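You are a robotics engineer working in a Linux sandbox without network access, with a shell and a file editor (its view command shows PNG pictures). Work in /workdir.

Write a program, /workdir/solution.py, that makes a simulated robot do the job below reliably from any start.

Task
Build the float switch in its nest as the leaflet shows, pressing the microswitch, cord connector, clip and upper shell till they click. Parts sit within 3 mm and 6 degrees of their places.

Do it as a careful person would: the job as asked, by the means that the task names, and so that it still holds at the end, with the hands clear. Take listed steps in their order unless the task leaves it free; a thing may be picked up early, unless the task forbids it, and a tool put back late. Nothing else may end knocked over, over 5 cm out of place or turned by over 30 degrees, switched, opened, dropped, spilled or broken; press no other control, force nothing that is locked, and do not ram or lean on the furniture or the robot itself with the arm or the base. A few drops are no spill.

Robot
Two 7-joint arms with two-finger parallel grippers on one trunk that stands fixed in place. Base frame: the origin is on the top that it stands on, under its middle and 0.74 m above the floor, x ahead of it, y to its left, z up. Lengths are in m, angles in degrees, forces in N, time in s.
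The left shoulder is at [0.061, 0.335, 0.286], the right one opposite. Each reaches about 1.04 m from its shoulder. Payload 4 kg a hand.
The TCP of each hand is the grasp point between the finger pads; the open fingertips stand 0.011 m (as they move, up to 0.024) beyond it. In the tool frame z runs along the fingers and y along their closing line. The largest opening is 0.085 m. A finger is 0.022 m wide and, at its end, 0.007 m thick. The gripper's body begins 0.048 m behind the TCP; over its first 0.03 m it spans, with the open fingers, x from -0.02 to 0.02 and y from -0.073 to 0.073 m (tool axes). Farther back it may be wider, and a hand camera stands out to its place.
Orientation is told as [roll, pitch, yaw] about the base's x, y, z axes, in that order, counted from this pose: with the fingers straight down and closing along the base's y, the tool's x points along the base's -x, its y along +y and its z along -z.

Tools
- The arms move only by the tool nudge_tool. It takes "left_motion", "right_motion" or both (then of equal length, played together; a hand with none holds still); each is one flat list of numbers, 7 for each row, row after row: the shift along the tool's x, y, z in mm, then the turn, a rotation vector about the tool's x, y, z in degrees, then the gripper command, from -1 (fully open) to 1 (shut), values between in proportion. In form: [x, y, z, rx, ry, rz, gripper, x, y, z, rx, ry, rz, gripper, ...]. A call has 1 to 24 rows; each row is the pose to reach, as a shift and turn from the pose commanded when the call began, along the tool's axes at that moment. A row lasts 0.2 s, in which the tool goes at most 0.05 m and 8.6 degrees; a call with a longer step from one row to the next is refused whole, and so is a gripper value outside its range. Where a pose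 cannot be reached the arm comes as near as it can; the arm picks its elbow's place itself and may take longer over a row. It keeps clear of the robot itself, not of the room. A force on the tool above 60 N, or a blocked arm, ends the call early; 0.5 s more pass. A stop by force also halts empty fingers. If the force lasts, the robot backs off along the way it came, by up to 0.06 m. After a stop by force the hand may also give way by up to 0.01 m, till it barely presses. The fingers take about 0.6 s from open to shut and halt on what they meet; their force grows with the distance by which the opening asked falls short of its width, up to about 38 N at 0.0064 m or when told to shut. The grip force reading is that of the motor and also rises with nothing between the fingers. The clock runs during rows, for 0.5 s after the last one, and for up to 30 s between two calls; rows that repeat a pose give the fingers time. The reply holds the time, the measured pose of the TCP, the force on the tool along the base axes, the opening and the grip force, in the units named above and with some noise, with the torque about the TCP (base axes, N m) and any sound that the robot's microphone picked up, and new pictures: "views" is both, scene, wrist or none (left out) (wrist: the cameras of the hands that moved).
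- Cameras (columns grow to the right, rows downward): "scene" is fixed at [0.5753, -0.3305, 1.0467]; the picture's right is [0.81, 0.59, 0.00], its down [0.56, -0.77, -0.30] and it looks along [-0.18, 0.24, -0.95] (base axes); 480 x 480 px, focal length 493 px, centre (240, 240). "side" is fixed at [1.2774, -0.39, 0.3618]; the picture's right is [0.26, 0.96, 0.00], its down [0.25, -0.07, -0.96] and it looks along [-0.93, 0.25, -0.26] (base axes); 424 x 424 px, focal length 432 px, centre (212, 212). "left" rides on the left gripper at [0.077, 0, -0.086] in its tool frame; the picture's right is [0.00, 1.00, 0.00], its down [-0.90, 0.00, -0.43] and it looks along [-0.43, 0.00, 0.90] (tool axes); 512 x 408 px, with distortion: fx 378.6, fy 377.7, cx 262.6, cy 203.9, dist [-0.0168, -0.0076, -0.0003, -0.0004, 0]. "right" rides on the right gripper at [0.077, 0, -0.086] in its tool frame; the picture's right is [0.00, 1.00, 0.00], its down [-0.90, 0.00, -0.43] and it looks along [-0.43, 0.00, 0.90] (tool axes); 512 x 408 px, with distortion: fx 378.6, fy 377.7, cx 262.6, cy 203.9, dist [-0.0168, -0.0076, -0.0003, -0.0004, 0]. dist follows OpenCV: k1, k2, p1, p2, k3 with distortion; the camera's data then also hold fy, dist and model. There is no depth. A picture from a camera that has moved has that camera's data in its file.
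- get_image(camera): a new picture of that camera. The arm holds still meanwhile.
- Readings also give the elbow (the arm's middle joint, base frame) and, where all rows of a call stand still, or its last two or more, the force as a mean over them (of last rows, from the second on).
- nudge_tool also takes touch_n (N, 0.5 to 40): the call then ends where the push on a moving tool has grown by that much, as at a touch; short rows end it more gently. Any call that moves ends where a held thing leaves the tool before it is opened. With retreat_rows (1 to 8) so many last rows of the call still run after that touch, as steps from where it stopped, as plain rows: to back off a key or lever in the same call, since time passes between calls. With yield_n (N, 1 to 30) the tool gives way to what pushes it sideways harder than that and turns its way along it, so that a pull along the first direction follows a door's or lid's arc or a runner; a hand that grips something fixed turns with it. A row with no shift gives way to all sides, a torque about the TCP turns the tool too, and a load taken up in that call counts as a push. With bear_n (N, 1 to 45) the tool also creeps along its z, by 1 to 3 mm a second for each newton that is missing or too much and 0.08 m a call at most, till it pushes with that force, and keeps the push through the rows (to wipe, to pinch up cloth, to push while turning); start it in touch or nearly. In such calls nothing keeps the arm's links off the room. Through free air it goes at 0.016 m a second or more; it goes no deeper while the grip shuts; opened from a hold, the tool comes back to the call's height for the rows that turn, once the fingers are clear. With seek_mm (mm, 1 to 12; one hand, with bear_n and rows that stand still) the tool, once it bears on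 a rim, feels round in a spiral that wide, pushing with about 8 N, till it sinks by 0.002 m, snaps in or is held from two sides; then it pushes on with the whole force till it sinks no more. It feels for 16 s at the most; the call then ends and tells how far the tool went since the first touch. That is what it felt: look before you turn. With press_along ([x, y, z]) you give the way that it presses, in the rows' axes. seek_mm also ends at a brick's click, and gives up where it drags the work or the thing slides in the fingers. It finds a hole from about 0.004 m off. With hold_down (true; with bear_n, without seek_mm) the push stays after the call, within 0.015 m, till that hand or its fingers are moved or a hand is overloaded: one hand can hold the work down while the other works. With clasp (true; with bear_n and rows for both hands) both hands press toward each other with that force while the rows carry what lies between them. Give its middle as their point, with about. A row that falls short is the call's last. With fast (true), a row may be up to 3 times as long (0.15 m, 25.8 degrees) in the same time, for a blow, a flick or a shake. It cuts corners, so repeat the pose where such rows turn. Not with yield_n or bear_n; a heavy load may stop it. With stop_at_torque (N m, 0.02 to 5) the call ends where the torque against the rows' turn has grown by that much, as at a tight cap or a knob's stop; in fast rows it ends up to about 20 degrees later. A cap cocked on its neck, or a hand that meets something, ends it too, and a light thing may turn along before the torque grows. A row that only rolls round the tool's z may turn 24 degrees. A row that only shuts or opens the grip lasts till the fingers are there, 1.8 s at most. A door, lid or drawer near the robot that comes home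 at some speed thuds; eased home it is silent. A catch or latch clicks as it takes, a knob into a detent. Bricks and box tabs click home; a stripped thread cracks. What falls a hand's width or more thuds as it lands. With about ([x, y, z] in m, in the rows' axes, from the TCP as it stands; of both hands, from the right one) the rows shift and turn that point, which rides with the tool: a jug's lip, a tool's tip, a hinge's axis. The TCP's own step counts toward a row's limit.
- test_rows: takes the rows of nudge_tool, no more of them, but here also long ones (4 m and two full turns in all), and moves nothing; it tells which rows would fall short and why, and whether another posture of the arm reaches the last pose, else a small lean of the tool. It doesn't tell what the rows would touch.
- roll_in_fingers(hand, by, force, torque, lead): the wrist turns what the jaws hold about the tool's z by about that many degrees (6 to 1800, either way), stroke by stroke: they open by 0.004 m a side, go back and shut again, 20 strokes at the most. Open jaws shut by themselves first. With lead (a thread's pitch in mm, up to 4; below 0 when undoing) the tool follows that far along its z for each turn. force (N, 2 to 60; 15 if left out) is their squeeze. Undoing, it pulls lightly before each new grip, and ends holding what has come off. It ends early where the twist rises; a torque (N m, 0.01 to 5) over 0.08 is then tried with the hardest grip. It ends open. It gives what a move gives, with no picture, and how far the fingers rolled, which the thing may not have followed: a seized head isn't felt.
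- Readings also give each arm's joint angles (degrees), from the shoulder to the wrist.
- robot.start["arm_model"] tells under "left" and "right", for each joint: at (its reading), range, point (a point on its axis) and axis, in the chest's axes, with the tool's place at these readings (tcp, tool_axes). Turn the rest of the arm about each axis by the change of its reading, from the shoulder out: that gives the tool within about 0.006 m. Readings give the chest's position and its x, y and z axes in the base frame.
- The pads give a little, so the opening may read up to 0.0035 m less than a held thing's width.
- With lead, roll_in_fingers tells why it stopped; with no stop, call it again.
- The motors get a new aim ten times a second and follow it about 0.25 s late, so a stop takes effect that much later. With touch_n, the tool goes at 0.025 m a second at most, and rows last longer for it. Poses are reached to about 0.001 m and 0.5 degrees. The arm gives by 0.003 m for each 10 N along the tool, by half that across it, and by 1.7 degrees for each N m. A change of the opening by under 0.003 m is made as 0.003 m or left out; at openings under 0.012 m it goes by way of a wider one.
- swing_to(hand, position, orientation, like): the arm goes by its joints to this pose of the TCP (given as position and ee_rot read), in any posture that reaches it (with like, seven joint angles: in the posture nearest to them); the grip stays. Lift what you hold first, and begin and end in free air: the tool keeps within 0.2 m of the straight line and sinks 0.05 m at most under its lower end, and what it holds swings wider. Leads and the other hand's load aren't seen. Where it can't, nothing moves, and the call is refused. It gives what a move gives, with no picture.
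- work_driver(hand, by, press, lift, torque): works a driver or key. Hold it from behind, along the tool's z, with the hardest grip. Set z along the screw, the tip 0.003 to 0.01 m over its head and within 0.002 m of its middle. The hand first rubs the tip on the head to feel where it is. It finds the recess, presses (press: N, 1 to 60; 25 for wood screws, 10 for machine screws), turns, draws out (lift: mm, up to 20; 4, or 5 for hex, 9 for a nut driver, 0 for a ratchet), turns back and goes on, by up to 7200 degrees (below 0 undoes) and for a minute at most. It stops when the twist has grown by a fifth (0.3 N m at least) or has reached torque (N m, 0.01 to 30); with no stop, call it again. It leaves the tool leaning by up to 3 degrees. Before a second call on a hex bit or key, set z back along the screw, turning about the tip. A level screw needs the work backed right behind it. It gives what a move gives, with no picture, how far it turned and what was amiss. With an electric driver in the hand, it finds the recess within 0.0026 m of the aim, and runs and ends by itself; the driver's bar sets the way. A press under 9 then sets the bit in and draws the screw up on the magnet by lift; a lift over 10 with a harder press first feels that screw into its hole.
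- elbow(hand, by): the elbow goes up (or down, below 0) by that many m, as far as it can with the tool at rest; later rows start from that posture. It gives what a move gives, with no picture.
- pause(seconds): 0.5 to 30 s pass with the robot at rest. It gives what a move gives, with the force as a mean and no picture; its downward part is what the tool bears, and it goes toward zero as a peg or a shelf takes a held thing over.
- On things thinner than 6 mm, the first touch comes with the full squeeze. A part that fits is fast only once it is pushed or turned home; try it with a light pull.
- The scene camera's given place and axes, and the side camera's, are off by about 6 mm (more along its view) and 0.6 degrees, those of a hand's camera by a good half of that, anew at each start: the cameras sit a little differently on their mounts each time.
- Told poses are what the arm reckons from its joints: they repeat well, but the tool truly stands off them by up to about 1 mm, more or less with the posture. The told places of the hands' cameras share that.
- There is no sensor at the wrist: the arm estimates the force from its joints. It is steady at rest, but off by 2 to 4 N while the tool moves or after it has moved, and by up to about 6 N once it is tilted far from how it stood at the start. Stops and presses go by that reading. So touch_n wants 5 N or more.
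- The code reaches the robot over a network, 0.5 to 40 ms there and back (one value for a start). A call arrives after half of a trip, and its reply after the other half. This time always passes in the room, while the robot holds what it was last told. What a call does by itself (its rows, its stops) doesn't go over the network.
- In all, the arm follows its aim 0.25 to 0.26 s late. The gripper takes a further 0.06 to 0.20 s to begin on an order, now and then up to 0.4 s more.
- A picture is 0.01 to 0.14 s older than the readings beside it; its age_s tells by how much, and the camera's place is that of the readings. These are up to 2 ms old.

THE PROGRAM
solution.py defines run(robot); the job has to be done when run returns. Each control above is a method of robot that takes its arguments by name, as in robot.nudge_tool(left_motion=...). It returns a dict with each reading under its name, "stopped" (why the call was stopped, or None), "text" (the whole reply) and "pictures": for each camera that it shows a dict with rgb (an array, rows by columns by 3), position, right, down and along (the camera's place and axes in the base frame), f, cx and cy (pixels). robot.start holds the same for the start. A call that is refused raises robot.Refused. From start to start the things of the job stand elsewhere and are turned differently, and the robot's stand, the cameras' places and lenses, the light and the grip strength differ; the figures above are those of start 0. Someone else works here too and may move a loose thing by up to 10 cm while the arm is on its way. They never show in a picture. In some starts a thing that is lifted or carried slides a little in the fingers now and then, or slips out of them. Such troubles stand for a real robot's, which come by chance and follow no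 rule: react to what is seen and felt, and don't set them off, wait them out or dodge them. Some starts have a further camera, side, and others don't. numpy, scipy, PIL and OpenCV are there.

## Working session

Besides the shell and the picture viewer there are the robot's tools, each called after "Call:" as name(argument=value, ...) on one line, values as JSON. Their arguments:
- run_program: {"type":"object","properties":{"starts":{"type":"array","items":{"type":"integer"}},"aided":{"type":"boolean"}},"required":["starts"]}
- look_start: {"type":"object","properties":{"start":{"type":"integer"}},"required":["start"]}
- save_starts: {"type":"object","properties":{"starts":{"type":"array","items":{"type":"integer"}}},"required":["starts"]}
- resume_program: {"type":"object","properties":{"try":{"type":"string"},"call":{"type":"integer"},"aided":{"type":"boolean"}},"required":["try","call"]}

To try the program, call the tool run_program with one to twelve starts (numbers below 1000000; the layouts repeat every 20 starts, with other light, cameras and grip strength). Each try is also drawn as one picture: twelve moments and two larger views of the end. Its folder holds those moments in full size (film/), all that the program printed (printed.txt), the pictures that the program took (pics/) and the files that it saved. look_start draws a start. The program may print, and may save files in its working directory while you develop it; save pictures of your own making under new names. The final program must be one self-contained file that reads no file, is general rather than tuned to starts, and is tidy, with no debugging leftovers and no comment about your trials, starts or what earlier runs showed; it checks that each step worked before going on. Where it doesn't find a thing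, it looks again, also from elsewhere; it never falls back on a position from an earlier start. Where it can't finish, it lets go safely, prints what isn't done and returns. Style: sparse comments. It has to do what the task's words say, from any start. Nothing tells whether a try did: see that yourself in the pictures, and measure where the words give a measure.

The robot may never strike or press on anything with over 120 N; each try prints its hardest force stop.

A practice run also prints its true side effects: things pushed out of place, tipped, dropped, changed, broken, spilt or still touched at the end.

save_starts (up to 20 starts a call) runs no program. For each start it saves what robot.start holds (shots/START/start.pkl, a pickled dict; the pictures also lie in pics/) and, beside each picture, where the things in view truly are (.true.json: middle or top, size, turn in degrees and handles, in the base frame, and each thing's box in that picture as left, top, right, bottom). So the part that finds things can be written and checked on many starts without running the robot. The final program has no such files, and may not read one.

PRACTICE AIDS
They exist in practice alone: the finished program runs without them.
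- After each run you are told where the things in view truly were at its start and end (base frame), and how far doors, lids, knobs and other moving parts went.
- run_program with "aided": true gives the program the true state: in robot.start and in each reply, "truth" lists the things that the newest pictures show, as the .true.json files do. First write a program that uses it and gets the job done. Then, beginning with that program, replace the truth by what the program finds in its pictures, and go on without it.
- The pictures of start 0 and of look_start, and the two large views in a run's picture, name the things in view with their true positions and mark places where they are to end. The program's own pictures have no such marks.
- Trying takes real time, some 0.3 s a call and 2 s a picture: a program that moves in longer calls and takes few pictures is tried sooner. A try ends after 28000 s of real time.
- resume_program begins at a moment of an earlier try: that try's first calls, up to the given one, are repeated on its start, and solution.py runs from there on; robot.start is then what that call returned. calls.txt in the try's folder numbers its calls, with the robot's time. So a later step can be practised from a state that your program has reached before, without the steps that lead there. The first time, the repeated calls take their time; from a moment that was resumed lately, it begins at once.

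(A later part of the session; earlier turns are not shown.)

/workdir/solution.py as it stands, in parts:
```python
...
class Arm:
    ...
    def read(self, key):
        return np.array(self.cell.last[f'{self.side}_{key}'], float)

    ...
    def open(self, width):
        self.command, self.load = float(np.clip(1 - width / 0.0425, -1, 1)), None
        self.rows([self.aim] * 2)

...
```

View /workdir/runs/056_start141/film.png

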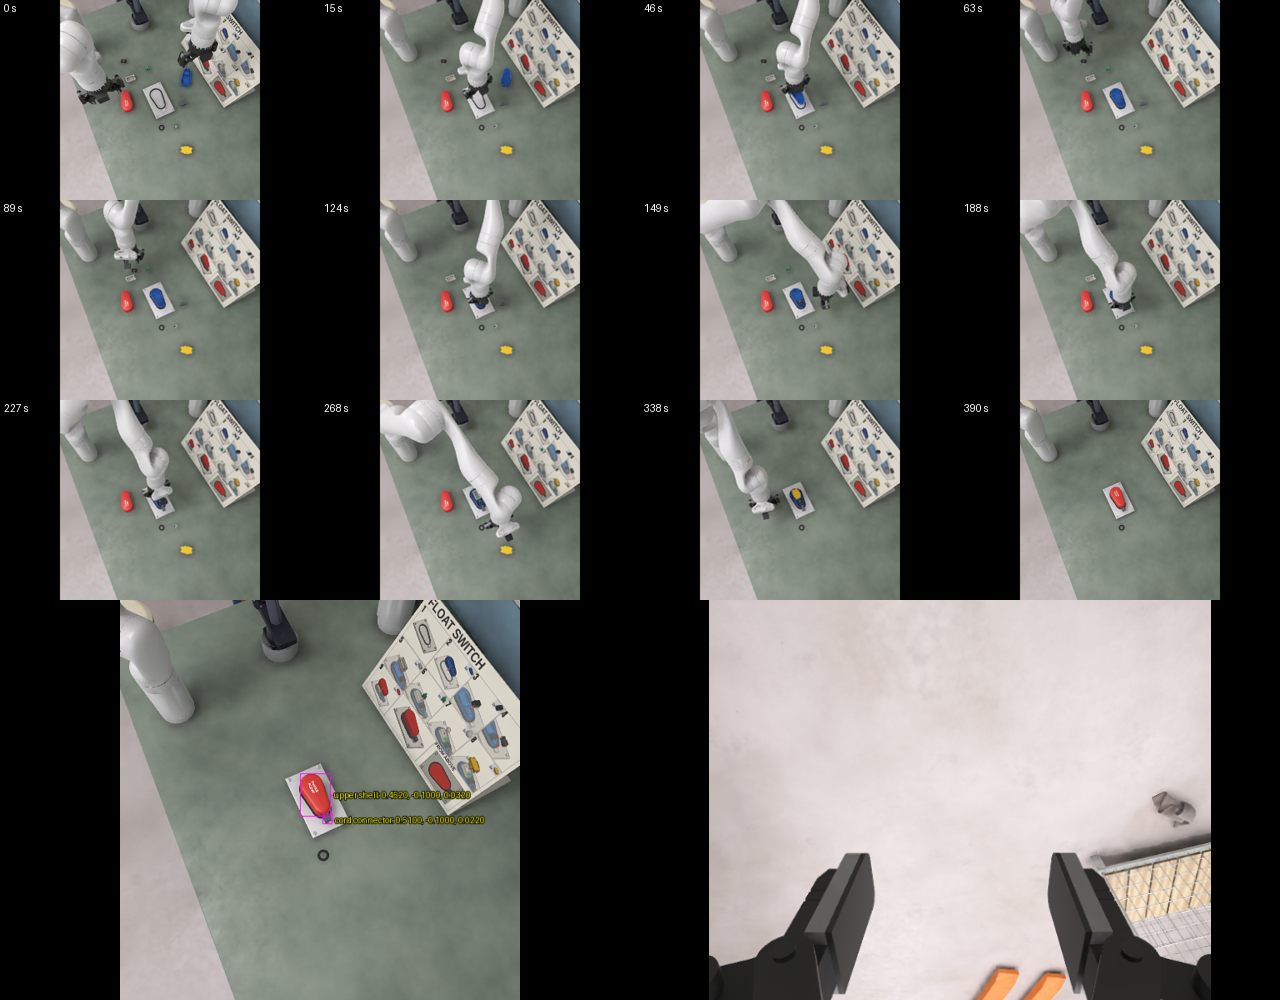

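```bash
cd /workdir && python3 tools/build.py final && grep -nE "note\(|pose_text|truth|VERBOSE|trace\(|open\(['\"]|pickle|dbg|import " solution.py; awk 'length>120' solution.py; python3 - <<'EOF'
import ast,re,collections
src=open('solution.py').read(); t=ast.parse(src)
names=collections.Counter(re.findall(r'[A-Za-z_]\w*',src))
for n in ast.walk(t):
    if isinstance(n,(ast.FunctionDef,ast.ClassDef)) and names[n.name]<2 and not n.name.startswith('__'): print('unused def',n.name)
    if isinstance(n,ast.FunctionDef):
        st={x.id for x in ast.walk(n) if isinstance(x,ast.Name) and isinstance(x.ctx,ast.Store)}|{a.arg for a in n.args.args}
        ld={x.id for x in ast.walk(n) if isinstance(x,ast.Name) and isinstance(x.ctx,ast.Load)}
        u=st-ld-{'_','self'}
        if u: print('unused local',n.name,u)
for n in t.body:
    if isinstance(n,ast.Assign):
        for x in ast.walk(n.targets[0]):
            if isinstance(x,ast.Name) and names[x.id]<2: print('unused const',x.id)
    if isinstance(n,(ast.Import,ast.ImportFrom)):
        for a in n.names:
            if names[(a.asname or a.name)]<2: print('unused import',a.name)
attrs=collections.Counter((x.attr,type(x.ctx).__name__) for x in ast.walk(t) if isinstance(x,ast.Attribute))
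print('write-only attrs',[a for a,c in attrs if c=='Store' and (a,'Load') not in attrs])
EOF
cat src/20_mesh.py src/30_view.py src/35_chart.py | grep -v "# dbg"
```

```text
1882 lines
7:import collections
8:import contextlib
9:import copy
10:import functools
11:import itertools
12:import math
14:import cv2
15:import numpy as np
16:from numpy.linalg import inv
17:from scipy import ndimage
18:from scipy.spatial import ConvexHull
19:from scipy.spatial.transform import Rotation
write-only attrs []
# ---------------------------------------------------------------- shapes (mm)

def loft(rings, closed=False):
    """Vertices and faces of a solid through rings of points that run anticlockwise."""
    rings = np.asarray(rings, float)
    m, n = rings.shape[:2]
    faces = [[k * n + i, k * n + (i + 1) % n, (k + 1) % m * n + (i + 1) % n, (k + 1) % m * n + i]
             for k in range(m if closed else m - 1) for i in range(n)]
    if not closed:
        faces += [list(range(n))[::-1], list(range((m - 1) * n, m * n))]
    return rings.reshape(-1, 3), faces


def level(outline, z):
    return np.c_[outline, np.full(len(outline), z)]


def oblong(x0, x1, y0, y1):
    return np.array([(x0, y0), (x1, y0), (x1, y1), (x0, y1)], float)


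def box(x0, x1, y0, y1, z0, z1):
    outline = oblong(x0, x1, *sorted((y0, y1)))
    return loft([level(outline, z0), level(outline, z1)])


def circle(x, y, r, n=16):
    a = np.arange(n) * 2 * np.pi / n
    return np.c_[x + r * np.cos(a), y + r * np.sin(a)]


def rounded_box(x0, x1, y0, y1, z0, z1, r):
    a = np.radians(np.arange(4) * 30)
    corners = oblong(x0 + r, x1 - r, y0 + r, y1 - r)

    def outline(s):
        return np.vstack([c + s * np.c_[np.cos(a + (k + 2) * np.pi / 2), np.sin(a + (k + 2) * np.pi / 2)]
                          for k, c in enumerate(corners)])
    return loft([level(outline(max(r * np.sin(t), 0.01)), z0 + r - r * np.cos(t)) for t in a]
                + [level(outline(max(r * np.cos(t), 0.01)), z1 - r + r * np.sin(t)) for t in a])


def egg(shape, grow=0.0, notch=0.0):
    """Outline round two circles, from the narrow end; with a notch it is left open there."""
    xa, ra, xb, rb = shape
    flank = math.acos((ra - rb) / (xb - xa))
    ra, rb = ra + grow, rb + grow
    small = np.linspace(math.asin(notch / rb) if notch else flank / 15, flank, 8)
    large = np.linspace(flank, 2 * np.pi - flank, 25)
    upper = np.c_[xb + rb * np.cos(small), rb * np.sin(small)]
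    return np.vstack([upper, np.c_[xa + ra * np.cos(large), ra * np.sin(large)], upper[::-1] * [1, -1]])


def wall(shape, profile, notch=0.0):
    """A profile of (outward offset, height) swept along an egg."""
    rings = np.array([level(egg(shape, g, notch), z) for g, z in profile])
    return loft(rings.transpose(1, 0, 2)[:, ::-1], closed=not notch)


class Model:
    """The faces and edges of some solids; no edge shows at the height of a seam between them."""

    def __init__(self, solids, seam=math.inf):
        vertices, triangles, edges, normals = [], [], [], []
        for v, faces in solids:
            first, sides = sum(map(len, vertices)), {}
            vertices.append(v * MM)
            for f in faces:
                normal = unit(np.cross(v[f], np.roll(v[f], -1, axis=0)).sum(0))
                triangles += [(first + f[0], first + a, first + b) for a, b in zip(f[1:], f[2:])]
                for a, b in zip(f, f[1:] + f[:1]):
                    sides.setdefault((first + min(a, b), first + max(a, b)), []).append(normal)
            edges += list(sides)
            normals += list(sides.values())
        self.vertices, self.triangles = np.vstack(vertices), np.array(triangles)
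        shown = (self.vertices[np.array(edges), 2] != seam * MM).any(1)
        self.edges, self.normals = np.array(edges)[shown], np.array(normals)[shown]
        self.sharp = (self.normals[:, 0] * self.normals[:, 1]).sum(1) < 0.8
        self.low, self.high = self.vertices.min(0), self.vertices.max(0)
        self.middle = (self.low + self.high) / 2

    def faces(self, T):
        return apply(T, self.vertices)[self.triangles]

    def resting(self, T):
        """It turned as in a pose, but with its middle over the origin and its lowest point at that level."""
        T = frame(T[:3, :3]) @ shift(*-self.middle)
        return shift(z=-apply(T, self.vertices)[:, 2].min()) @ T

    def lies(self):
        """The poses in which it can rest on a level top."""
        planes = ConvexHull(self.vertices).equations
        normals, heights = planes[:, :3], -planes @ np.r_[self.middle, 1]
        overhang = (heights[:, None] * normals @ normals.T - heights).max(1)
        found = []
        for k in np.argsort(heights):
            if overhang[k] < 0.0003 and heights[k] < 0.025 and all(T[2, :3] @ normals[k] > -0.99 for T in found):
                side = unit(np.cross(normals[k], [1, 2, 3]))
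                found.append(self.resting(np.array([side, np.cross(side, normals[k]), -normals[k]])))
        return found

    def outline(self, eye, spacing):
        """Points along the creases and outlines that face the eye, and their directions."""
        a, b = self.vertices[self.edges.T]
        front = np.einsum('eki,ei->ek', self.normals, eye - a) > 0
        live = np.flatnonzero((front[:, 0] != front[:, 1]) | (self.sharp & front.all(1)))
        seen = np.linalg.norm(np.cross(b - a, unit(eye - a))[live], axis=1)
        counts = np.round(seen / spacing + 0.1).astype(int)
        index = np.repeat(live, counts)
        share = np.concatenate([(np.arange(n) + 0.5) / n for n in counts] + [[]])
        return a[index] + share[:, None] * (b - a)[index], unit(b - a)[index]


class MirrorBall(Model):
    """A polished ball shows its outline and, more clearly, the horizon that it mirrors."""

    def __init__(self, radius):
        self.radius = radius * MM
        super().__init__([loft([level(circle(0, 0, radius * math.sin(a), 12), radius * (1 - math.cos(a)))
                                for a in np.linspace(0.1, np.pi - 0.1, 9)])])

    def outline(self, eye, spacing):
        sight = unit(eye - self.middle)
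        side = unit(np.cross(sight, [0.1, 1, 0]))
        ring = circle(0, 0, 1, max(12, int(5 * self.radius / spacing)))
        curves = [ring @ [side, np.cross(sight, side)], unit(sight + level(ring, -0.03))]
        along = [unit(np.roll(c, -1, axis=0) - np.roll(c, 1, axis=0)) for c in curves]
        return self.middle + self.radius * np.vstack(curves), np.vstack(along)


def hidden(eye, pts, faces, slack=0.0004):
    """Which points have a face between them and the eye."""
    a, b, c = (faces - eye).transpose(1, 0, 2)
    normal = np.cross(b - a, c - a)
    offset = (normal * a).sum(1)
    near = offset < 0
    a, b, c, normal, offset = (x[near] for x in (a, b, c, normal, offset))
    reach = np.linalg.norm(pts - eye, axis=1)
    rays = (pts - eye) / reach[:, None]
    inside = (rays @ np.cross(a, b).T < 0) & (rays @ np.cross(b, c).T < 0) & (rays @ np.cross(c, a).T < 0)
    return (inside & ((rays @ normal.T) * (reach - slack)[:, None] < offset)).any(1)

# ---------------------------------------------------------------- pictures

FLAT = (4, 4, 0.5, 0.1, 0.1, 8)
CHANCE = 0.2


def log_colour(rgb):
    r, g, b = np.moveaxis(np.log(rgb + 8), -1, 0)
    return np.stack([(r + g + b) / 3, r - g, b - g], axis=-1).astype(np.float32)


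def bench_colour(colours):
    """The bench is the greenest large surface in a picture."""
    if len(colours) < 50:
        return np.zeros(3, np.float32)
    grey = colours[:, 1] + colours[:, 2]
    bench = np.median(colours[grey <= np.percentile(grey, 50)], axis=0)
    off = np.linalg.norm(colours[:, 1:] - bench[1:], axis=1)
    return np.median(colours[off <= max(0.05, off.min())], axis=0)


def told_pose(picture):
    axes = np.array([picture['right'], picture['down'], picture['along']], float).T
    return frame(Rotation.from_matrix(axes).as_matrix(), picture['position'])


class View:
    """A picture with its camera; a hand camera's pose follows its arm's calibration."""

    def __init__(self, picture, arm=None):
        self.told = told_pose(picture) @ (arm.stray if arm else np.eye(4))
        self.arm, self.body = arm, None
        self.f = np.array([picture['f'], picture.get('fy', picture['f'])], float)
        self.c = np.array([picture['cx'], picture['cy']], float) - (0 if arm else 0.5)
        self.dist = np.array(picture.get('dist', np.zeros(5)), float)
        self.rgb = np.asarray(picture['rgb'])[..., :3].astype(np.float32)
        self.size = np.array(self.rgb.shape[1::-1])
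        light = self.rgb.mean(2)
        r, g, b = self.rgb.transpose(2, 0, 1) / (light + 25)
        tint = cv2.GaussianBlur(np.dstack([r - g, (r + g) / 2 - b]), (0, 0), 0.9)
        shade = cv2.GaussianBlur(2 * np.sqrt((light + 25) / 130), (0, 0), 0.6)
        self.features = np.dstack([shade, 1.3 * tint[..., 0], 0.9 * tint[..., 1]])
        self.tool = self.told @ inv(CAMERA)
        self.fingers = finger_model(arm.width).faces(self.tool) if arm else np.zeros((0, 3, 3))

    @property
    def pose(self):
        return self.told @ self.arm.mount if self.arm else self.told

    def oriented(self):
        """Saturated contrast across eight directions, spread by a pixel or two."""
        gx, gy = (cv2.Sobel(self.features, cv2.CV_32F, *d) / 8 for d in ((1, 0), (0, 1)))
        c = np.array([np.linalg.norm(gx * math.cos(a) + gy * math.sin(a), axis=2) for a in np.arange(8) * np.pi / 8])
        c = np.maximum(c - 0.5 * np.roll(c, 4, axis=0), 0)
        return np.array([cv2.GaussianBlur(cv2.dilate(m, np.ones((3, 3))), (0, 0), 0.8) for m in c / (c + 0.04)])

    def pixels(self, cam):
        x, y = (cam[..., :2] / np.maximum(cam[..., 2:], 0.01)).T
        k1, k2, p1, p2, k3 = self.dist
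        r2 = np.minimum(x * x + y * y, 1.5)
        s = 1 + r2 * (k1 + r2 * (k2 + r2 * k3))
        bent = np.array([x * s + 2 * p1 * x * y + p2 * (r2 + 2 * x * x),
                         y * s + 2 * p2 * x * y + p1 * (r2 + 2 * y * y)])
        return bent.T * self.f + self.c

    def project(self, pts):
        return self.pixels(apply(inv(self.pose), pts))

    def ground(self, uv, z=0.0):
        """Where the rays through pixels meet a level plane."""
        K = np.array([[self.f[0], 0, self.c[0]], [0, self.f[1], self.c[1]], [0, 0, 1]])
        xy = cv2.undistortPoints(np.array(uv, float).reshape(-1, 1, 2), K, self.dist)[:, 0]
        T = self.pose
        rays = np.c_[xy, np.ones(len(xy))] @ T[:3, :3].T
        return (T[:3, 3] + rays * ((z - T[2, 3]) / np.minimum(rays[:, 2:], -0.01))).reshape(*np.shape(uv)[:-1], 3)

    def inside(self, uv, margin=0):
        return np.all((uv >= margin) & (uv <= self.size - 1 - margin), axis=-1)

    def covered(self, spheres=(), faces=()):
        """A mask of the pixels behind the fingers, some spheres and some triangles."""
        mask = np.zeros(self.size[::-1], np.uint8)
        for *centre, radius in spheres:
            x, y, z = apply(inv(self.pose), centre)
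            if z > radius and math.hypot(x, y) < 1.2 * z:
                u, v = self.project([centre])[0]
                cv2.circle(mask, (int(u), int(v)), int(self.f[0] * radius * math.hypot(x, y, z) / z ** 2), 1, -1)
        triangles = np.vstack([self.fingers, *faces])
        cam = apply(inv(self.pose), triangles.reshape(-1, 3))
        uv = np.clip(self.pixels(cam), -3000, 3000).reshape(-1, 3, 2)
        for corners in uv[(cam[:, 2].reshape(-1, 3) > 0.01).all(1)]:
            cv2.fillConvexPoly(mask, np.round(corners).astype(np.int32), 1)
        return cv2.dilate(mask, np.ones((3, 3))).astype(np.float32)

    def sample(self, image, uv):
        flat = uv.reshape(-1, uv.shape[-2], 2).astype(np.float32)
        out = cv2.remap(image, flat[..., 0], flat[..., 1], cv2.INTER_LINEAR, borderMode=cv2.BORDER_REPLICATE)
        return out.reshape(uv.shape[:-1] + image.shape[2:])


class Edges:
    """A model's visible edge points in one view, with the picture's contrast across each."""
    STEP = 0.5

    def __init__(self, view, model, T, reach, others=(), spacing=3.5):
        self.view, self.reach = view, reach
        eye = view.pose[:3, 3]
        local_eye = apply(inv(T), eye)
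        self.scale = np.linalg.norm(local_eye - model.middle) / view.f[0]
        local, along = model.outline(local_eye, spacing * self.scale)
        pts = apply(T, local)
        uv = view.project(pts)
        tangent = unit(view.project(apply(T, local + 1e-4 * along)) - uv)
        normal = tangent[:, ::-1] * [1, -1]
        keep = view.inside(uv, 4) & ~hidden(eye, pts, model.faces(T))
        cover = np.vstack([view.fingers, *others])
        if len(cover) and keep.any():
            across = normal @ view.pose[:3, :2].T * 2.5 * self.scale
            lifted = pts + unit(eye - pts) * 0.001
            keep &= ~(hidden(eye, lifted + across, cover) | hidden(eye, lifted - across, cover))
        self.local, self.uv, self.normal, tangent = local[keep], uv[keep], normal[keep], tangent[keep]
        self.offsets = np.arange(-reach - 1, reach + 1.01, self.STEP)
        self.contrast = np.zeros((len(self.uv), len(self.offsets)))
        if reach and len(self.uv):
            spots = self.uv[:, None] + self.offsets[None, :, None] * self.normal[:, None]
            profile = np.mean([view.sample(view.features, spots + k * tangent[:, None])
                               for k in (-1.5, -0.5, 0.5, 1.5)], axis=0)
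            self.contrast[:, 1:-1] = np.linalg.norm(profile[:, 2:] - profile[:, :-2], axis=2)

    def cells(self):
        """The direction, row and column of each point in the view's oriented contrast."""
        u, v = np.round(self.uv).astype(int).T
        return np.round(np.arctan2(self.normal[:, 1], self.normal[:, 0]) * 8 / np.pi).astype(int) % 8, v, u

    def moved(self, T):
        """How far each point lies along its normal at another pose, in pixels."""
        return ((self.view.project(apply(T, self.local)) - self.uv) * self.normal).sum(1)

    def match(self, spread):
        """The offset of the likeliest contrast peak for each point, and its weight."""
        c = self.contrast
        peak = np.zeros(c.shape, bool)
        peak[:, 2:-2] = (c[:, 2:-2] >= c[:, 1:-3]) & (c[:, 2:-2] > c[:, 3:-1])
        merit = peak * c / (c + 0.1) * np.exp(-0.5 * (self.offsets / spread) ** 2)
        k = np.clip(merit.argmax(1), 1, c.shape[1] - 2)
        i = np.arange(len(c))
        a, b, e = c[i, k - 1], c[i, k], c[i, k + 1]
        fine = np.clip(0.5 * (a - e) / np.minimum(a - 2 * b + e, -1e-6), -0.5, 0.5)
        return self.offsets[k] + fine * self.STEP, (merit[i, k] > 0) * b ** 2 / (b ** 2 + 0.04 ** 2)


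def fit(views, model, T, sigma, anchor=None, others=(), spreads=(3, 2, 1.3, 1, 0.8)):
    """The pose near T that lays a model's edges on the pictures' edges, and the share of them found.

    sigma is how far T may be off (mm and degrees) along and about the anchor's axes.
    """
    anchor = T if anchor is None else anchor
    scale = np.r_[np.multiply(sigma[:3], MM), np.radians(sigma[3:])]
    x, found = np.zeros(6), [0.0]

    def at(x):
        return anchor @ twist(x * scale) @ inv(anchor) @ T

    for spread in spreads:
        H, b, found = np.eye(6), -x, []
        for view in views:
            edges = Edges(view, model, at(x), int(2 * spread + 2), others)
            if len(edges.uv) > 5:
                d, w = edges.match(spread)
                found += list(w * np.exp(-0.5 * (d / 0.7) ** 2))
                w = w / (1 + (d / (0.6 * spread)) ** 2) ** 2
                J = np.array([edges.moved(at(x + 0.01 * u)) for u in np.eye(6)]) / 0.01
                H, b = H + (J * w) @ J.T, b + J @ (w * d)
        x = x + np.linalg.solve(H, b)
    return at(x), float(np.sum(found) / max(len(found), 25))


def matches(view, model, poses, reach, others=(), level=True):
    """Slides each pose over the picture by up to reach (m), level or square to the view; its best score and place."""
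    eye = view.pose[:3, 3]
    r = int(np.clip(reach * view.f[0] / np.linalg.norm(eye - poses[0][:3, 3]), 2, 70))
    windows = np.lib.stride_tricks.sliding_window_view(
        np.pad(view.oriented, ((0, 0), (r, r), (r, r))), (2 * r + 1, 2 * r + 1), axis=(1, 2))
    for T in poses:
        edges = Edges(view, model, T, 0, others, spacing=3 + np.ptp(model.vertices) / 0.04)
        if len(edges.uv) < 8:
            yield -math.inf, T
            continue
        score = (windows[edges.cells()].sum(0) - CHANCE * len(edges.uv)) / math.sqrt(len(edges.uv))
        best = np.array(np.unravel_index(score.argmax(), score.shape))[::-1] - r
        middle = apply(T, model.middle)
        if level:
            by = view.ground(view.project(middle[None]) + best, middle[2])[0] - middle
        else:
            by = view.pose[:3, :2] @ (best / view.f) * ((middle - eye) @ view.pose[:3, 2])
        yield float(score.max()), shift(*by) @ T


def ranked(hits):
    return sorted(hits, key=lambda hit: -hit[0])


def refine(view, model, T, reach, sigma, others=(), yaws=(0,)):
    """Short searches about a pose, each followed by a fit with sigma along the base's axes; the best of them."""
    hits = matches(view, model, [shift(*T[:3, 3]) @ turn(z=a) @ frame(T[:3, :3]) for a in yaws], reach, others)
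    return best_of(fit([view], model, T, sigma, shift(*T[:3, 3]), others) for _, T in hits)


def best_of(results):
    return max(results, key=lambda result: result[1])


def backward(view, part, T, share, others=()):
    """Whether a picture shows a part rather the other way round than in a pose that has some share of its edges."""
    _, turned = fit([view], part.model, T @ part.half_turn, (1.5,) * 6, others=others)
    return len(part.turns) == 1 and turned > share + 0.04


def sift(view, part, bench, known):
    """The view with only the edges that lie near a part's colour and belong to no known model."""
    colour = part.round | (part.mismatch(log_colour(cv2.GaussianBlur(view.rgb, (0, 0), 1)) - bench) < 25)
    taken = np.zeros(view.oriented.shape, bool)
    for model, T in known:
        taken[Edges(view, model, T, 0, spacing=1).cells()] = True
    sifted = copy.copy(view)
    sifted.oriented = (view.oriented * ndimage.maximum_filter(colour, 7)
                       * ~ndimage.maximum_filter(taken, (3, 5, 5), mode='wrap'))
    return sifted


def stereo(views, model, poses, reach):
    """Each pose moved to where two views agree on it, with its score."""
    eyes = np.array([view.pose[:3, 3] for view in views])
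    for (first, A), (second, B) in zip(*(matches(view, model, poses, reach, level=False) for view in views)):
        rays = unit([apply(A, model.middle), apply(B, model.middle)] - eyes)
        a, b = eyes + np.linalg.lstsq(rays.T * [1, -1], eyes[1] - eyes[0], rcond=None)[0][:, None] * rays
        miss = max(0, np.linalg.norm(a - b) / MM - 2)
        yield first + second - miss / 2, shift(*(a + b) / 2 - apply(A, model.middle)) @ A


def tumble(views, part, middle):
    """Poses of a part with its middle near a point, turned anyhow, that two views agree on; the best first."""
    model, rng = part.model, np.random.default_rng(0)
    turns = [T[:3, :3] for T in part.lies()] + list(Rotation.random(1500 * part.small, rng).as_matrix())
    hits = ranked(stereo(views, model, [frame(R, middle - R @ model.middle) for R in turns], 0.016))
    for spread in np.radians([] if part.round else [9, 6, 3]):
        parents = part.distinct(hits, 12, 15)
        poses = [T @ shift(*model.middle) @ twist(np.r_[0, 0, 0, rng.normal(0, spread, 3)]) @ shift(*-model.middle)
                 for T in parents for _ in range(25)]
        hits = ranked(stereo(views, model, parents + poses, 0.005))
    return part.distinct(hits, 6, 15)


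def settle(views, part, T, others):
    """Fits a part that may lie anyhow."""
    sigma = (2, 2, 2) + (0.01 if part.round else 5,) * 3
    return fit(views, part.model, T, sigma, shift(*apply(T, part.model.middle)), others)


def agreement(views, model, T, others):
    """How much some views speak for a pose, and the share of its edges that they show; each may be a little off."""
    counts = [len(Edges(view, model, T, 0, others).uv) for view in views]
    shares = [fit([view], model, T, (1, 1, 0.2, 0.1, 0.1, 0.1), shift(*T[:3, 3]), others)[1] for view in views]
    return np.subtract(shares, CHANCE / 2) @ np.sqrt(counts), np.mean(shares)


def surface_colour(view, model, T, others):
    """The mean colour of a picture where a model would show."""
    faces, eye = model.faces(T), view.pose[:3, 3]
    pts = np.einsum('kc,fcx->kfx', 0.2 + 0.4 * np.eye(3), faces).reshape(-1, 3)
    areas = np.tile(np.cross(faces[:, 1] - faces[:, 0], faces[:, 2] - faces[:, 0]), (3, 1))
    uv = view.project(pts)
    seen = view.inside(uv) & ~hidden(eye, pts, np.vstack([view.fingers, *others]))
    weights = np.maximum((areas * (eye - pts)).sum(1), 0) * seen
    return weights @ log_colour(view.sample(view.rgb, uv)) / (weights.sum() + 1e-15)


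def print_shows(view, T):
    """Above zero if the top of a microswitch in some pose shows its white print, below if it is plain."""
    if unit(view.pose[:3, 3] - T[:3, 3]) @ T[:3, 2] < 0.25:
        return 0
    patches = (np.array(list(itertools.product(range(-6, -1), ys, [10.3]))) * MM
               for ys in (range(-4, 5), (-10, -9, -8, 8, 9, 10)))
    middle, sides = (view.sample(view.rgb, view.project(apply(T, patch))).mean() for patch in patches)
    return math.log((middle + 8) / (sides + 8)) - 0.12


class Chart:
    """A picture laid flat on the bench, as brightness, redness and blueness relative to the bench's own."""
    CELL = 0.002

    def __init__(self, view, spheres, faces=()):
        corners = view.ground(oblong(0, view.size[0], 0, view.size[1]))[:, :2]
        self.origin = np.clip(corners.min(0), (-0.25, -0.9), (1.0, 0.6))
        far = np.clip(corners.max(0), self.origin + 0.05, (1.1, 0.7))
        x, y = np.meshgrid(*(np.arange(a, b, self.CELL) for a, b in zip(self.origin, far)))
        pts = np.dstack([x, y, np.full(x.shape, 0.009)])
        uv = view.project(pts.reshape(-1, 3)).reshape(*x.shape, 2)
        self.known = view.inside(uv, 2) & (view.sample(view.covered(spheres, faces), uv) == 0)
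        coarse = self.CELL * view.f[0] / max(view.pose[2, 3], 0.05)
        rgb = cv2.GaussianBlur(view.rgb, (0, 0), 0.45 * coarse) if coarse > 1.5 else view.rgb
        colour = log_colour(view.sample(rgb, uv))
        bench = bench_colour(colour[self.known])
        plain = self.known & (np.linalg.norm((colour - bench) * [0.08, 1, 1], axis=2) < 0.05)
        self.colour = colour - bench - self.mean(colour - bench, plain, 0.018, 0.02)
        self.odd = np.clip(np.linalg.norm(self.colour * [0.25, 1, 1], axis=2) / 0.05 - 1, 0, 1)
        self.pts, self.bench = pts, bench

    def mean(self, image, where, size, floor=1e-3):
        w = where.astype(np.float32)
        total, weight = (cv2.GaussianBlur(m, (0, 0), size / self.CELL) for m in (image * w[..., None], w))
        return total / (weight + floor)[..., None]

    def band(self, image, inner, outer):
        """The mean of an image over a ring round each cell, and how much of that ring is in sight."""
        n = int(outer / self.CELL) + 1
        r = np.hypot(*np.mgrid[-n:n + 1, -n:n + 1]) * self.CELL
        kernel = ((r >= inner) & (r <= outer)).astype(np.float32)
        w = self.known.astype(np.float32)[..., None]
        sums = cv2.filter2D(np.dstack([np.atleast_3d(image) * w, w]), -1, kernel / kernel.sum(),
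                            borderType=cv2.BORDER_CONSTANT)
        return sums[..., :-1] / (sums[..., -1:] + 1e-3), sums[..., -1]

    def mismatch(self, part, spot):
        """How far the colour at a spot is from a part's."""
        near = self.known & (np.linalg.norm(self.pts[..., :2] - spot[:2], axis=2) < part.core)
        return float(part.mismatch(self.colour[near].mean(0))) if near.any() else math.inf

    def spots(self, part):
        """Places that look like a part, as (misfit, position), the likeliest first."""
        core, seen = self.band(self.colour, 0, part.core)
        around, seen_around = self.band(self.odd, part.radius + 0.004, part.radius + 0.01)
        misfit = part.mismatch(core) + (4 * around[..., 0]) ** 2 + 6 * (1 - seen) + 2 * (1 - seen_around)
        misfit = cv2.GaussianBlur(np.where(seen > 0.3, misfit, 50).astype(np.float32), (0, 0), 0.6)
        lowest = (misfit == ndimage.minimum_filter(misfit, int(2 * part.radius / self.CELL) + 7)) & (misfit < 16)
        found = []
        for row, column in zip(*np.nonzero(lowest)):
            n = int(part.radius / self.CELL)
            near = np.s_[max(row - n, 0):row + n + 1, max(column - n, 0):column + n + 1]
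            w = np.exp((misfit[row, column] - misfit[near]) / 3)
            found.append((float(misfit[row, column]), np.tensordot(w, self.pts[near]) / w.sum() * [1, 1, 0]))
        return sorted(found, key=lambda spot: spot[0])

    def pattern(self, image, patches, yaws, allowed=lambda pts, yaw: True):
        """Where weighted polygons (mm) best match an image: a pose and a score."""
        image = cv2.blur((image * self.known).astype(np.float32), (2, 2))[::2, ::2]
        pts, cell = self.pts[::2, ::2], 2 * self.CELL / MM
        n = int(max(np.linalg.norm(p, axis=1).max() for p, _ in patches) / cell) + 1
        best = (np.eye(4), -1.0)
        for yaw in yaws:
            kernel = np.zeros((4 * (2 * n + 1),) * 2, np.float32)
            for polygon, weight in patches:
                corners = 4 * (polygon @ turn(z=yaw)[:2, :2].T / cell + n) + 1.5
                cv2.fillPoly(kernel, [np.round(corners).astype(np.int32)], weight)
            kernel = cv2.resize(kernel, (2 * n + 1,) * 2, interpolation=cv2.INTER_AREA)
            score = cv2.filter2D(image, -1, kernel / np.abs(kernel).sum(), borderType=cv2.BORDER_CONSTANT)
            score = score * allowed(pts, yaw)
            if score.max() > best[1]:
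                x, y, _ = pts.reshape(-1, 3)[score.argmax()]
                best = (shift(x, y) @ turn(z=yaw), float(score.max()))
        return best

    def nest(self):
        bright = np.clip(self.colour[..., 0] / 0.12 - 1.2, -1, 1)
        patches = [(oblong(-92, 102, -62, 62), -1), (oblong(-80, 90, -50, 50), 1), (egg(SHELL, 7), -2), (egg(SHELL), 0)]
        T, _ = self.pattern(bright, patches, range(0, 360, 8))
        return self.pattern(bright, patches, heading(T) + np.r_[-6:7:2, 174:187:2])

    def leaflet(self, nest):
        """The middle of the leaflet's foot, with +y toward its back. Paper is bright and has dark marks on it."""
        blank = cv2.morphologyEx(self.colour, cv2.MORPH_CLOSE, np.ones((5, 5)))
        marks = self.mean(np.clip((blank - self.colour) / 0.1 - 0.5, 0, 1), self.known & (blank[..., 0] > 0.25), 0.025)
        paper = np.clip(np.minimum(self.colour / 0.12 - 0.2, marks / 0.025)[..., 0], 0, 2)
        patches = [(oblong(-230, 230, -25, 15), -1), (oblong(-210, 210, 0, 15), 1.7)]

        def faces_nest(pts, yaw):
            across, depth = np.moveaxis((pts - nest[:3, 3]) @ turn(z=yaw)[:3, :2], 2, 0)
            return (0.06 < depth) & (depth < 0.45) & (np.abs(across) < 0.35)

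        T, _ = self.pattern(paper, patches, range(0, 360, 4), faces_nest)
        return self.pattern(paper, patches, heading(T) + np.arange(-3, 4), faces_nest)
```

Call:
run_program(starts=[151,152,153,154,155,157,158,159,160,16,36,56])

```text
start 151: the program ran to its end; ended at 408 s after 258 calls; force stops 0; side effects: none; picture: runs/057_start151/film.png
truly, at the start (base frame, m): lower shell middle [0.148, -0.037, 0.009], turned 17.0 degrees; ball cage middle [0.41, -0.188, 0.008], turned -98.0 degrees; striker middle [0.365, 0.165, 0.01], turned -84.0 degrees; steel ball middle [0.426, 0.037, 0.01], turned -87.0 degrees; microswitch middle [0.488, 0.064, 0.005], turned -58.0 degrees; cord connector middle [0.64, -0.213, 0.008], turned 23.0 degrees; cage clip middle [0.298, -0.176, 0.008], turned 52.0 degrees; upper shell middle [0.638, -0.002, 0.014], turned 47.0 degrees; leaflet middle [0.393, 0.312, 0.133], turned -6.0 degrees
truly, at the end (base frame, m): lower shell middle [0.402, -0.05, 0.017], turned 0.0 degrees; ball cage middle [0.384, -0.05, 0.02], turned 0.0 degrees; striker middle [0.407, -0.05, 0.025], turned 0.0 degrees; steel ball middle [0.382, -0.05, 0.024], turned -87.0 degrees; microswitch middle [0.424, -0.05, 0.023], turned 0.0 degrees; cord connector middle [0.46, -0.05, 0.022], turned 0.0 degrees; cage clip middle [0.384, -0.05, 0.032], turned 0.0 degrees; upper shell middle [0.402, -0.05, 0.032], turned 0.0 degrees
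The float switch is built.

start 152: the program ran to its end; ended at 499 s after 300 calls; force stops 0; side effects: none; picture: runs/057_start152/film.png
truly, at the start (base frame, m): lower shell middle [0.138, -0.203, 0.009], turned -117.0 degrees; ball cage middle [0.449, -0.228, 0.008], turned -19.0 degrees; striker middle [0.379, 0.117, 0.01], turned -3.0 degrees; steel ball middle [0.262, -0.474, 0.01], turned 11.0 degrees; microswitch middle [0.317, 0.034, 0.005], turned 127.0 degrees; cord connector middle [0.345, -0.281, 0.008], turned 117.0 degrees; cage clip middle [0.213, 0.026, 0.008], turned 60.0 degrees; upper shell middle [0.416, -0.097, 0.014], turned 70.0 degrees; leaflet middle [0.653, -0.168, 0.133], turned -72.0 degrees
truly, at the end (base frame, m): lower shell middle [0.3, -0.152, 0.017], turned -90.0 degrees; ball cage middle [0.3, -0.134, 0.02], turned -90.0 degrees; striker middle [0.299, -0.155, 0.025], turned -92.0 degrees; steel ball middle [0.3, -0.132, 0.024], turned -142.0 degrees; microswitch middle [0.3, -0.174, 0.023], turned -90.0 degrees; cord connector middle [0.3, -0.21, 0.022], turned -90.0 degrees; cage clip middle [0.3, -0.134, 0.032], turned 90.0 degrees; upper shell middle [0.3, -0.152, 0.032], turned -90.0 degrees
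Trouble: the ball cage is not as it was seen
Trouble: the steel ball slipped out of the fingers
The float switch is built.

start 153: the program ran to its end; ended at 433 s after 279 calls; force stops 0; side effects: none; picture: runs/057_start153/film.png
truly, at the start (base frame, m): lower shell middle [0.205, -0.054, 0.009], turned 39.0 degrees; ball cage middle [0.423, -0.169, 0.008], turned 173.0 degrees; striker middle [0.498, 0.039, 0.01], turned 77.0 degrees; steel ball middle [0.535, -0.177, 0.01], turned 5.0 degrees; microswitch middle [0.43, 0.088, 0.005], turned 129.0 degrees; cord connector middle [0.308, -0.059, 0.008], turned 164.0 degrees; cage clip middle [0.623, 0.032, 0.008], turned -50.0 degrees; upper shell middle [0.322, -0.212, 0.014], turned 157.0 degrees; leaflet middle [0.468, 0.313, 0.133], turned 8.0 degrees
truly, at the end (base frame, m): lower shell middle [0.452, -0.05, 0.017], turned 0.0 degrees; ball cage middle [0.434, -0.05, 0.02], turned 0.0 degrees; striker middle [0.456, -0.05, 0.025], turned -1.0 degrees; steel ball middle [0.431, -0.05, 0.024], turned 31.0 degrees; microswitch middle [0.474, -0.05, 0.023], turned 0.0 degrees; cord connector middle [0.51, -0.049, 0.022], turned 0.0 degrees; cage clip middle [0.434, -0.05, 0.032], turned 0.0 degrees; upper shell middle [0.452, -0.05, 0.032], turned 0.0 degrees
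Trouble: the cord connector is not as it was seen
Trouble: the steel ball slipped out of the fingers
Trouble: the upper shell slipped out of the fingers
The float switch is built.

start 154: the program ran to its end; ended at 423 s after 267 calls; force stops 0; side effects: none; picture: runs/057_start154/film.png
truly, at the start (base frame, m): lower shell middle [0.333, -0.12, 0.009], turned 136.0 degrees; ball cage middle [0.175, -0.073, 0.008], turned -61.0 degrees; striker middle [0.651, 0.001, 0.01], turned 92.0 degrees; steel ball middle [0.726, -0.235, 0.01], turned -139.0 degrees; microswitch middle [0.539, -0.152, 0.005], turned -144.0 degrees; cord connector middle [0.526, -0.218, 0.008], turned 38.0 degrees; cage clip middle [0.375, 0.062, 0.008], turned 57.0 degrees; upper shell middle [0.754, -0.021, 0.014], turned 97.0 degrees; leaflet middle [0.472, 0.294, 0.133], turned -6.0 degrees
truly, at the end (base frame, m): lower shell middle [0.502, -0.05, 0.017], turned 0.0 degrees; ball cage middle [0.484, -0.05, 0.02], turned 0.0 degrees; striker middle [0.506, -0.05, 0.025], turned 0.0 degrees; steel ball middle [0.481, -0.051, 0.024], turned -60.0 degrees; microswitch middle [0.524, -0.05, 0.023], turned 0.0 degrees; cord connector middle [0.56, -0.05, 0.022], turned 0.0 degrees; cage clip middle [0.484, -0.05, 0.032], turned 0.0 degrees; upper shell middle [0.502, -0.05, 0.032], turned 0.0 degrees
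The float switch is built.

start 155: the program ran to its end; ended at 607 s after 338 calls; force stops 0; side effects: none; picture: runs/057_start155/film.png
truly, at the start (base frame, m): lower shell middle [0.294, -0.111, 0.009], turned 132.0 degrees; ball cage middle [0.295, -0.382, 0.008], turned -80.0 degrees; striker middle [0.412, -0.199, 0.01], turned 49.0 degrees; steel ball middle [0.392, -0.329, 0.01], turned 20.0 degrees; microswitch middle [0.125, -0.1, 0.005], turned -22.0 degrees; cord connector middle [0.424, -0.392, 0.008], turned -27.0 degrees; cage clip middle [0.18, -0.315, 0.008], turned 138.0 degrees; upper shell middle [0.512, -0.293, 0.014], turned 62.0 degrees; leaflet middle [0.497, 0.011, 0.133], turned -39.0 degrees
truly, at the end (base frame, m): lower shell middle [0.213, -0.213, 0.017], turned -45.0 degrees; ball cage middle [0.201, -0.202, 0.02], turned -45.0 degrees; striker middle [0.217, -0.217, 0.025], turned -45.0 degrees; steel ball middle [0.199, -0.199, 0.024], turned 130.0 degrees; microswitch middle [0.229, -0.229, 0.023], turned -45.0 degrees; cord connector middle [0.255, -0.254, 0.022], turned -45.0 degrees; cage clip middle [0.201, -0.202, 0.032], turned 135.0 degrees; upper shell middle [0.213, -0.213, 0.032], turned -45.0 degrees
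The float switch is built.

start 157: the program ran to its end; ended at 1045 s after 540 calls; force stops 0; side effects: none; picture: runs/057_start157/film.png
truly, at the start (base frame, m): lower shell middle [0.237, -0.215, 0.009], turned -153.0 degrees; ball cage middle [0.228, -0.037, 0.008], turned 174.0 degrees; striker middle [0.246, 0.037, 0.01], turned 39.0 degrees; steel ball middle [0.603, -0.134, 0.01], turned -58.0 degrees; microswitch middle [0.188, 0.02, 0.005], turned 32.0 degrees; cord connector middle [0.335, -0.267, 0.008], turned -166.0 degrees; cage clip middle [0.464, -0.175, 0.008], turned -143.0 degrees; upper shell middle [0.488, 0.031, 0.014], turned -61.0 degrees; leaflet middle [0.425, 0.257, 0.133], turned -8.0 degrees
truly, at the end (base frame, m): lower shell middle [0.402, -0.1, 0.017], turned 0.0 degrees; ball cage middle [0.385, -0.1, 0.02], turned 0.0 degrees; striker middle [0.408, -0.1, 0.025], turned 0.0 degrees; steel ball middle [0.651, -0.02, 0.01], turned 45.0 degrees; microswitch middle [0.425, -0.1, 0.023], turned 0.0 degrees; cord connector middle [0.46, -0.1, 0.022], turned 0.0 degrees; cage clip middle [0.464, -0.175, 0.008], turned -143.0 degrees; upper shell middle [0.488, 0.031, 0.014], turned -61.0 degrees
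Trouble: the microswitch is not as it was seen
Trouble: the fingers did not close on the microswitch
Trouble: the microswitch slipped out of the fingers
Trouble: the fingers did not close on the steel ball
Trouble: the fingers did not close on the steel ball
Trouble: the fingers did not close on the steel ball
Trouble: the fingers did not close on the steel ball
Trouble: the fingers did not close on the steel ball
Trouble: the fingers did not close on the steel ball
Trouble: the fingers did not close on the steel ball
Trouble: the fingers did not close on the steel ball
Trouble: the fingers did not close on the steel ball
Trouble: the fingers did not close on the steel ball
Trouble: the fingers did not close on the steel ball
Trouble: the fingers did not close on the steel ball
Trouble: the fingers did not close on the steel ball
Trouble: the fingers did not close on the steel ball
Not done: steel ball, clip, upper shell

start 158: the program ran to its end; ended at 388 s after 258 calls; force stops 0; side effects: none; picture: runs/057_start158/film.png
truly, at the start (base frame, m): lower shell middle [0.419, 0.093, 0.009], turned -31.0 degrees; ball cage middle [0.41, -0.292, 0.008], turned 68.0 degrees; striker middle [0.361, 0.008, 0.01], turned -75.0 degrees; steel ball middle [0.172, -0.244, 0.01], turned 32.0 degrees; microswitch middle [0.243, 0.118, 0.005], turned -42.0 degrees; cord connector middle [0.301, 0.018, 0.008], turned 66.0 degrees; cage clip middle [0.201, 0.056, 0.008], turned 124.0 degrees; upper shell middle [0.314, -0.427, 0.014], turned 11.0 degrees; leaflet middle [0.652, -0.093, 0.133], turned -84.0 degrees
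truly, at the end (base frame, m): lower shell middle [0.3, -0.152, 0.017], turned -90.0 degrees; ball cage middle [0.299, -0.135, 0.02], turned -89.0 degrees; striker middle [0.3, -0.157, 0.025], turned -89.0 degrees; steel ball middle [0.299, -0.132, 0.024], turned 79.0 degrees; microswitch middle [0.3, -0.175, 0.023], turned -90.0 degrees; cord connector middle [0.3, -0.21, 0.022], turned -90.0 degrees; cage clip middle [0.299, -0.135, 0.032], turned 91.0 degrees; upper shell middle [0.3, -0.152, 0.032], turned -90.0 degrees
Trouble: the steel ball slipped out of the fingers
The float switch is built.

start 159: the program ran to its end; ended at 385 s after 250 calls; force stops 0; side effects: none; picture: runs/057_start159/film.png
truly, at the start (base frame, m): lower shell middle [0.384, -0.19, 0.009], turned -65.0 degrees; ball cage middle [0.294, -0.211, 0.008], turned -40.0 degrees; striker middle [0.474, -0.254, 0.01], turned -18.0 degrees; steel ball middle [0.57, 0.016, 0.01], turned -27.0 degrees; microswitch middle [0.554, 0.079, 0.005], turned -58.0 degrees; cord connector middle [0.608, -0.203, 0.008], turned 94.0 degrees; cage clip middle [0.23, -0.009, 0.008], turned 26.0 degrees; upper shell middle [0.662, -0.059, 0.014], turned 115.0 degrees; leaflet middle [0.558, 0.25, 0.133], turned 11.0 degrees
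truly, at the end (base frame, m): lower shell middle [0.502, -0.1, 0.017], turned 0.0 degrees; ball cage middle [0.484, -0.1, 0.02], turned 0.0 degrees; striker middle [0.506, -0.1, 0.025], turned 0.0 degrees; steel ball middle [0.487, -0.099, 0.024], turned -38.0 degrees; microswitch middle [0.524, -0.1, 0.023], turned 1.0 degrees; cord connector middle [0.56, -0.1, 0.022], turned 0.0 degrees; cage clip middle [0.484, -0.1, 0.032], turned 0.0 degrees; upper shell middle [0.502, -0.1, 0.032], turned 0.0 degrees
The float switch is built.

start 160: the program ran to its end; ended at 420 s after 263 calls; force stops 0; side effects: none; picture: runs/057_start160/film.png
truly, at the start (base frame, m): lower shell middle [0.15, 0.067, 0.009], turned -81.0 degrees; ball cage middle [0.26, -0.038, 0.008], turned 13.0 degrees; striker middle [0.405, -0.215, 0.01], turned -114.0 degrees; steel ball middle [0.501, -0.2, 0.01], turned -26.0 degrees; microswitch middle [0.28, -0.171, 0.005], turned 154.0 degrees; cord connector middle [0.424, 0.046, 0.008], turned -91.0 degrees; cage clip middle [0.721, -0.03, 0.008], turned 28.0 degrees; upper shell middle [0.514, -0.35, 0.014], turned -64.0 degrees; leaflet middle [0.433, 0.254, 0.133], turned -5.0 degrees
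truly, at the end (base frame, m): lower shell middle [0.452, -0.1, 0.017], turned 0.0 degrees; ball cage middle [0.435, -0.1, 0.02], turned 0.0 degrees; striker middle [0.456, -0.1, 0.025], turned 0.0 degrees; steel ball middle [0.431, -0.099, 0.024], turned -26.0 degrees; microswitch middle [0.474, -0.1, 0.023], turned 0.0 degrees; cord connector middle [0.51, -0.101, 0.022], turned -1.0 degrees; cage clip middle [0.434, -0.1, 0.032], turned 180.0 degrees; upper shell middle [0.452, -0.1, 0.032], turned 0.0 degrees
The float switch is built.

start 16: the simulator could not run this start; take another

start 36: the program ran to its end; ended at 399 s after 256 calls; force stops 0; side effects: none; picture: runs/057_start36/film.png
truly, at the start (base frame, m): lower shell middle [0.122, -0.034, 0.009], turned -33.0 degrees; ball cage middle [0.518, 0.071, 0.008], turned -35.0 degrees; striker middle [0.266, 0.011, 0.01], turned 175.0 degrees; steel ball middle [0.34, 0.066, 0.01], turned -15.0 degrees; microswitch middle [0.205, 0.11, 0.005], turned 5.0 degrees; cord connector middle [0.5, -0.227, 0.008], turned -11.0 degrees; cage clip middle [0.253, -0.083, 0.008], turned 26.0 degrees; upper shell middle [0.641, -0.102, 0.014], turned 105.0 degrees; leaflet middle [0.393, 0.262, 0.133], turned 2.0 degrees
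truly, at the end (base frame, m): lower shell middle [0.402, -0.05, 0.017], turned 0.0 degrees; ball cage middle [0.385, -0.049, 0.02], turned 0.0 degrees; striker middle [0.407, -0.05, 0.025], turned 0.0 degrees; steel ball middle [0.382, -0.05, 0.024], turned -14.0 degrees; microswitch middle [0.424, -0.05, 0.023], turned 0.0 degrees; cord connector middle [0.46, -0.05, 0.022], turned 0.0 degrees; cage clip middle [0.385, -0.049, 0.032], turned 0.0 degrees; upper shell middle [0.402, -0.05, 0.032], turned 0.0 degrees
The float switch is built.

start 56: the program ran to its end; ended at 429 s after 266 calls; force stops 0; side effects: none; picture: runs/057_start56/film.png
truly, at the start (base frame, m): lower shell middle [0.122, -0.034, 0.009], turned -33.0 degrees; ball cage middle [0.518, 0.071, 0.008], turned -35.0 degrees; striker middle [0.266, 0.011, 0.01], turned 175.0 degrees; steel ball middle [0.34, 0.066, 0.01], turned -15.0 degrees; microswitch middle [0.205, 0.11, 0.005], turned 5.0 degrees; cord connector middle [0.5, -0.227, 0.008], turned -11.0 degrees; cage clip middle [0.253, -0.083, 0.008], turned 26.0 degrees; upper shell middle [0.641, -0.102, 0.014], turned 105.0 degrees; leaflet middle [0.393, 0.261, 0.133], turned 3.0 degrees
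truly, at the end (base frame, m): lower shell middle [0.402, -0.05, 0.017], turned 0.0 degrees; ball cage middle [0.385, -0.049, 0.02], turned 1.0 degrees; striker middle [0.407, -0.05, 0.025], turned 0.0 degrees; steel ball middle [0.381, -0.049, 0.024], turned -15.0 degrees; microswitch middle [0.424, -0.05, 0.023], turned 0.0 degrees; cord connector middle [0.46, -0.049, 0.022], turned 0.0 degrees; cage clip middle [0.385, -0.049, 0.032], turned 0.0 degrees; upper shell middle [0.402, -0.05, 0.032], turned 0.0 degrees
Trouble: the lower shell is not as it was seen
The float switch is built.
```

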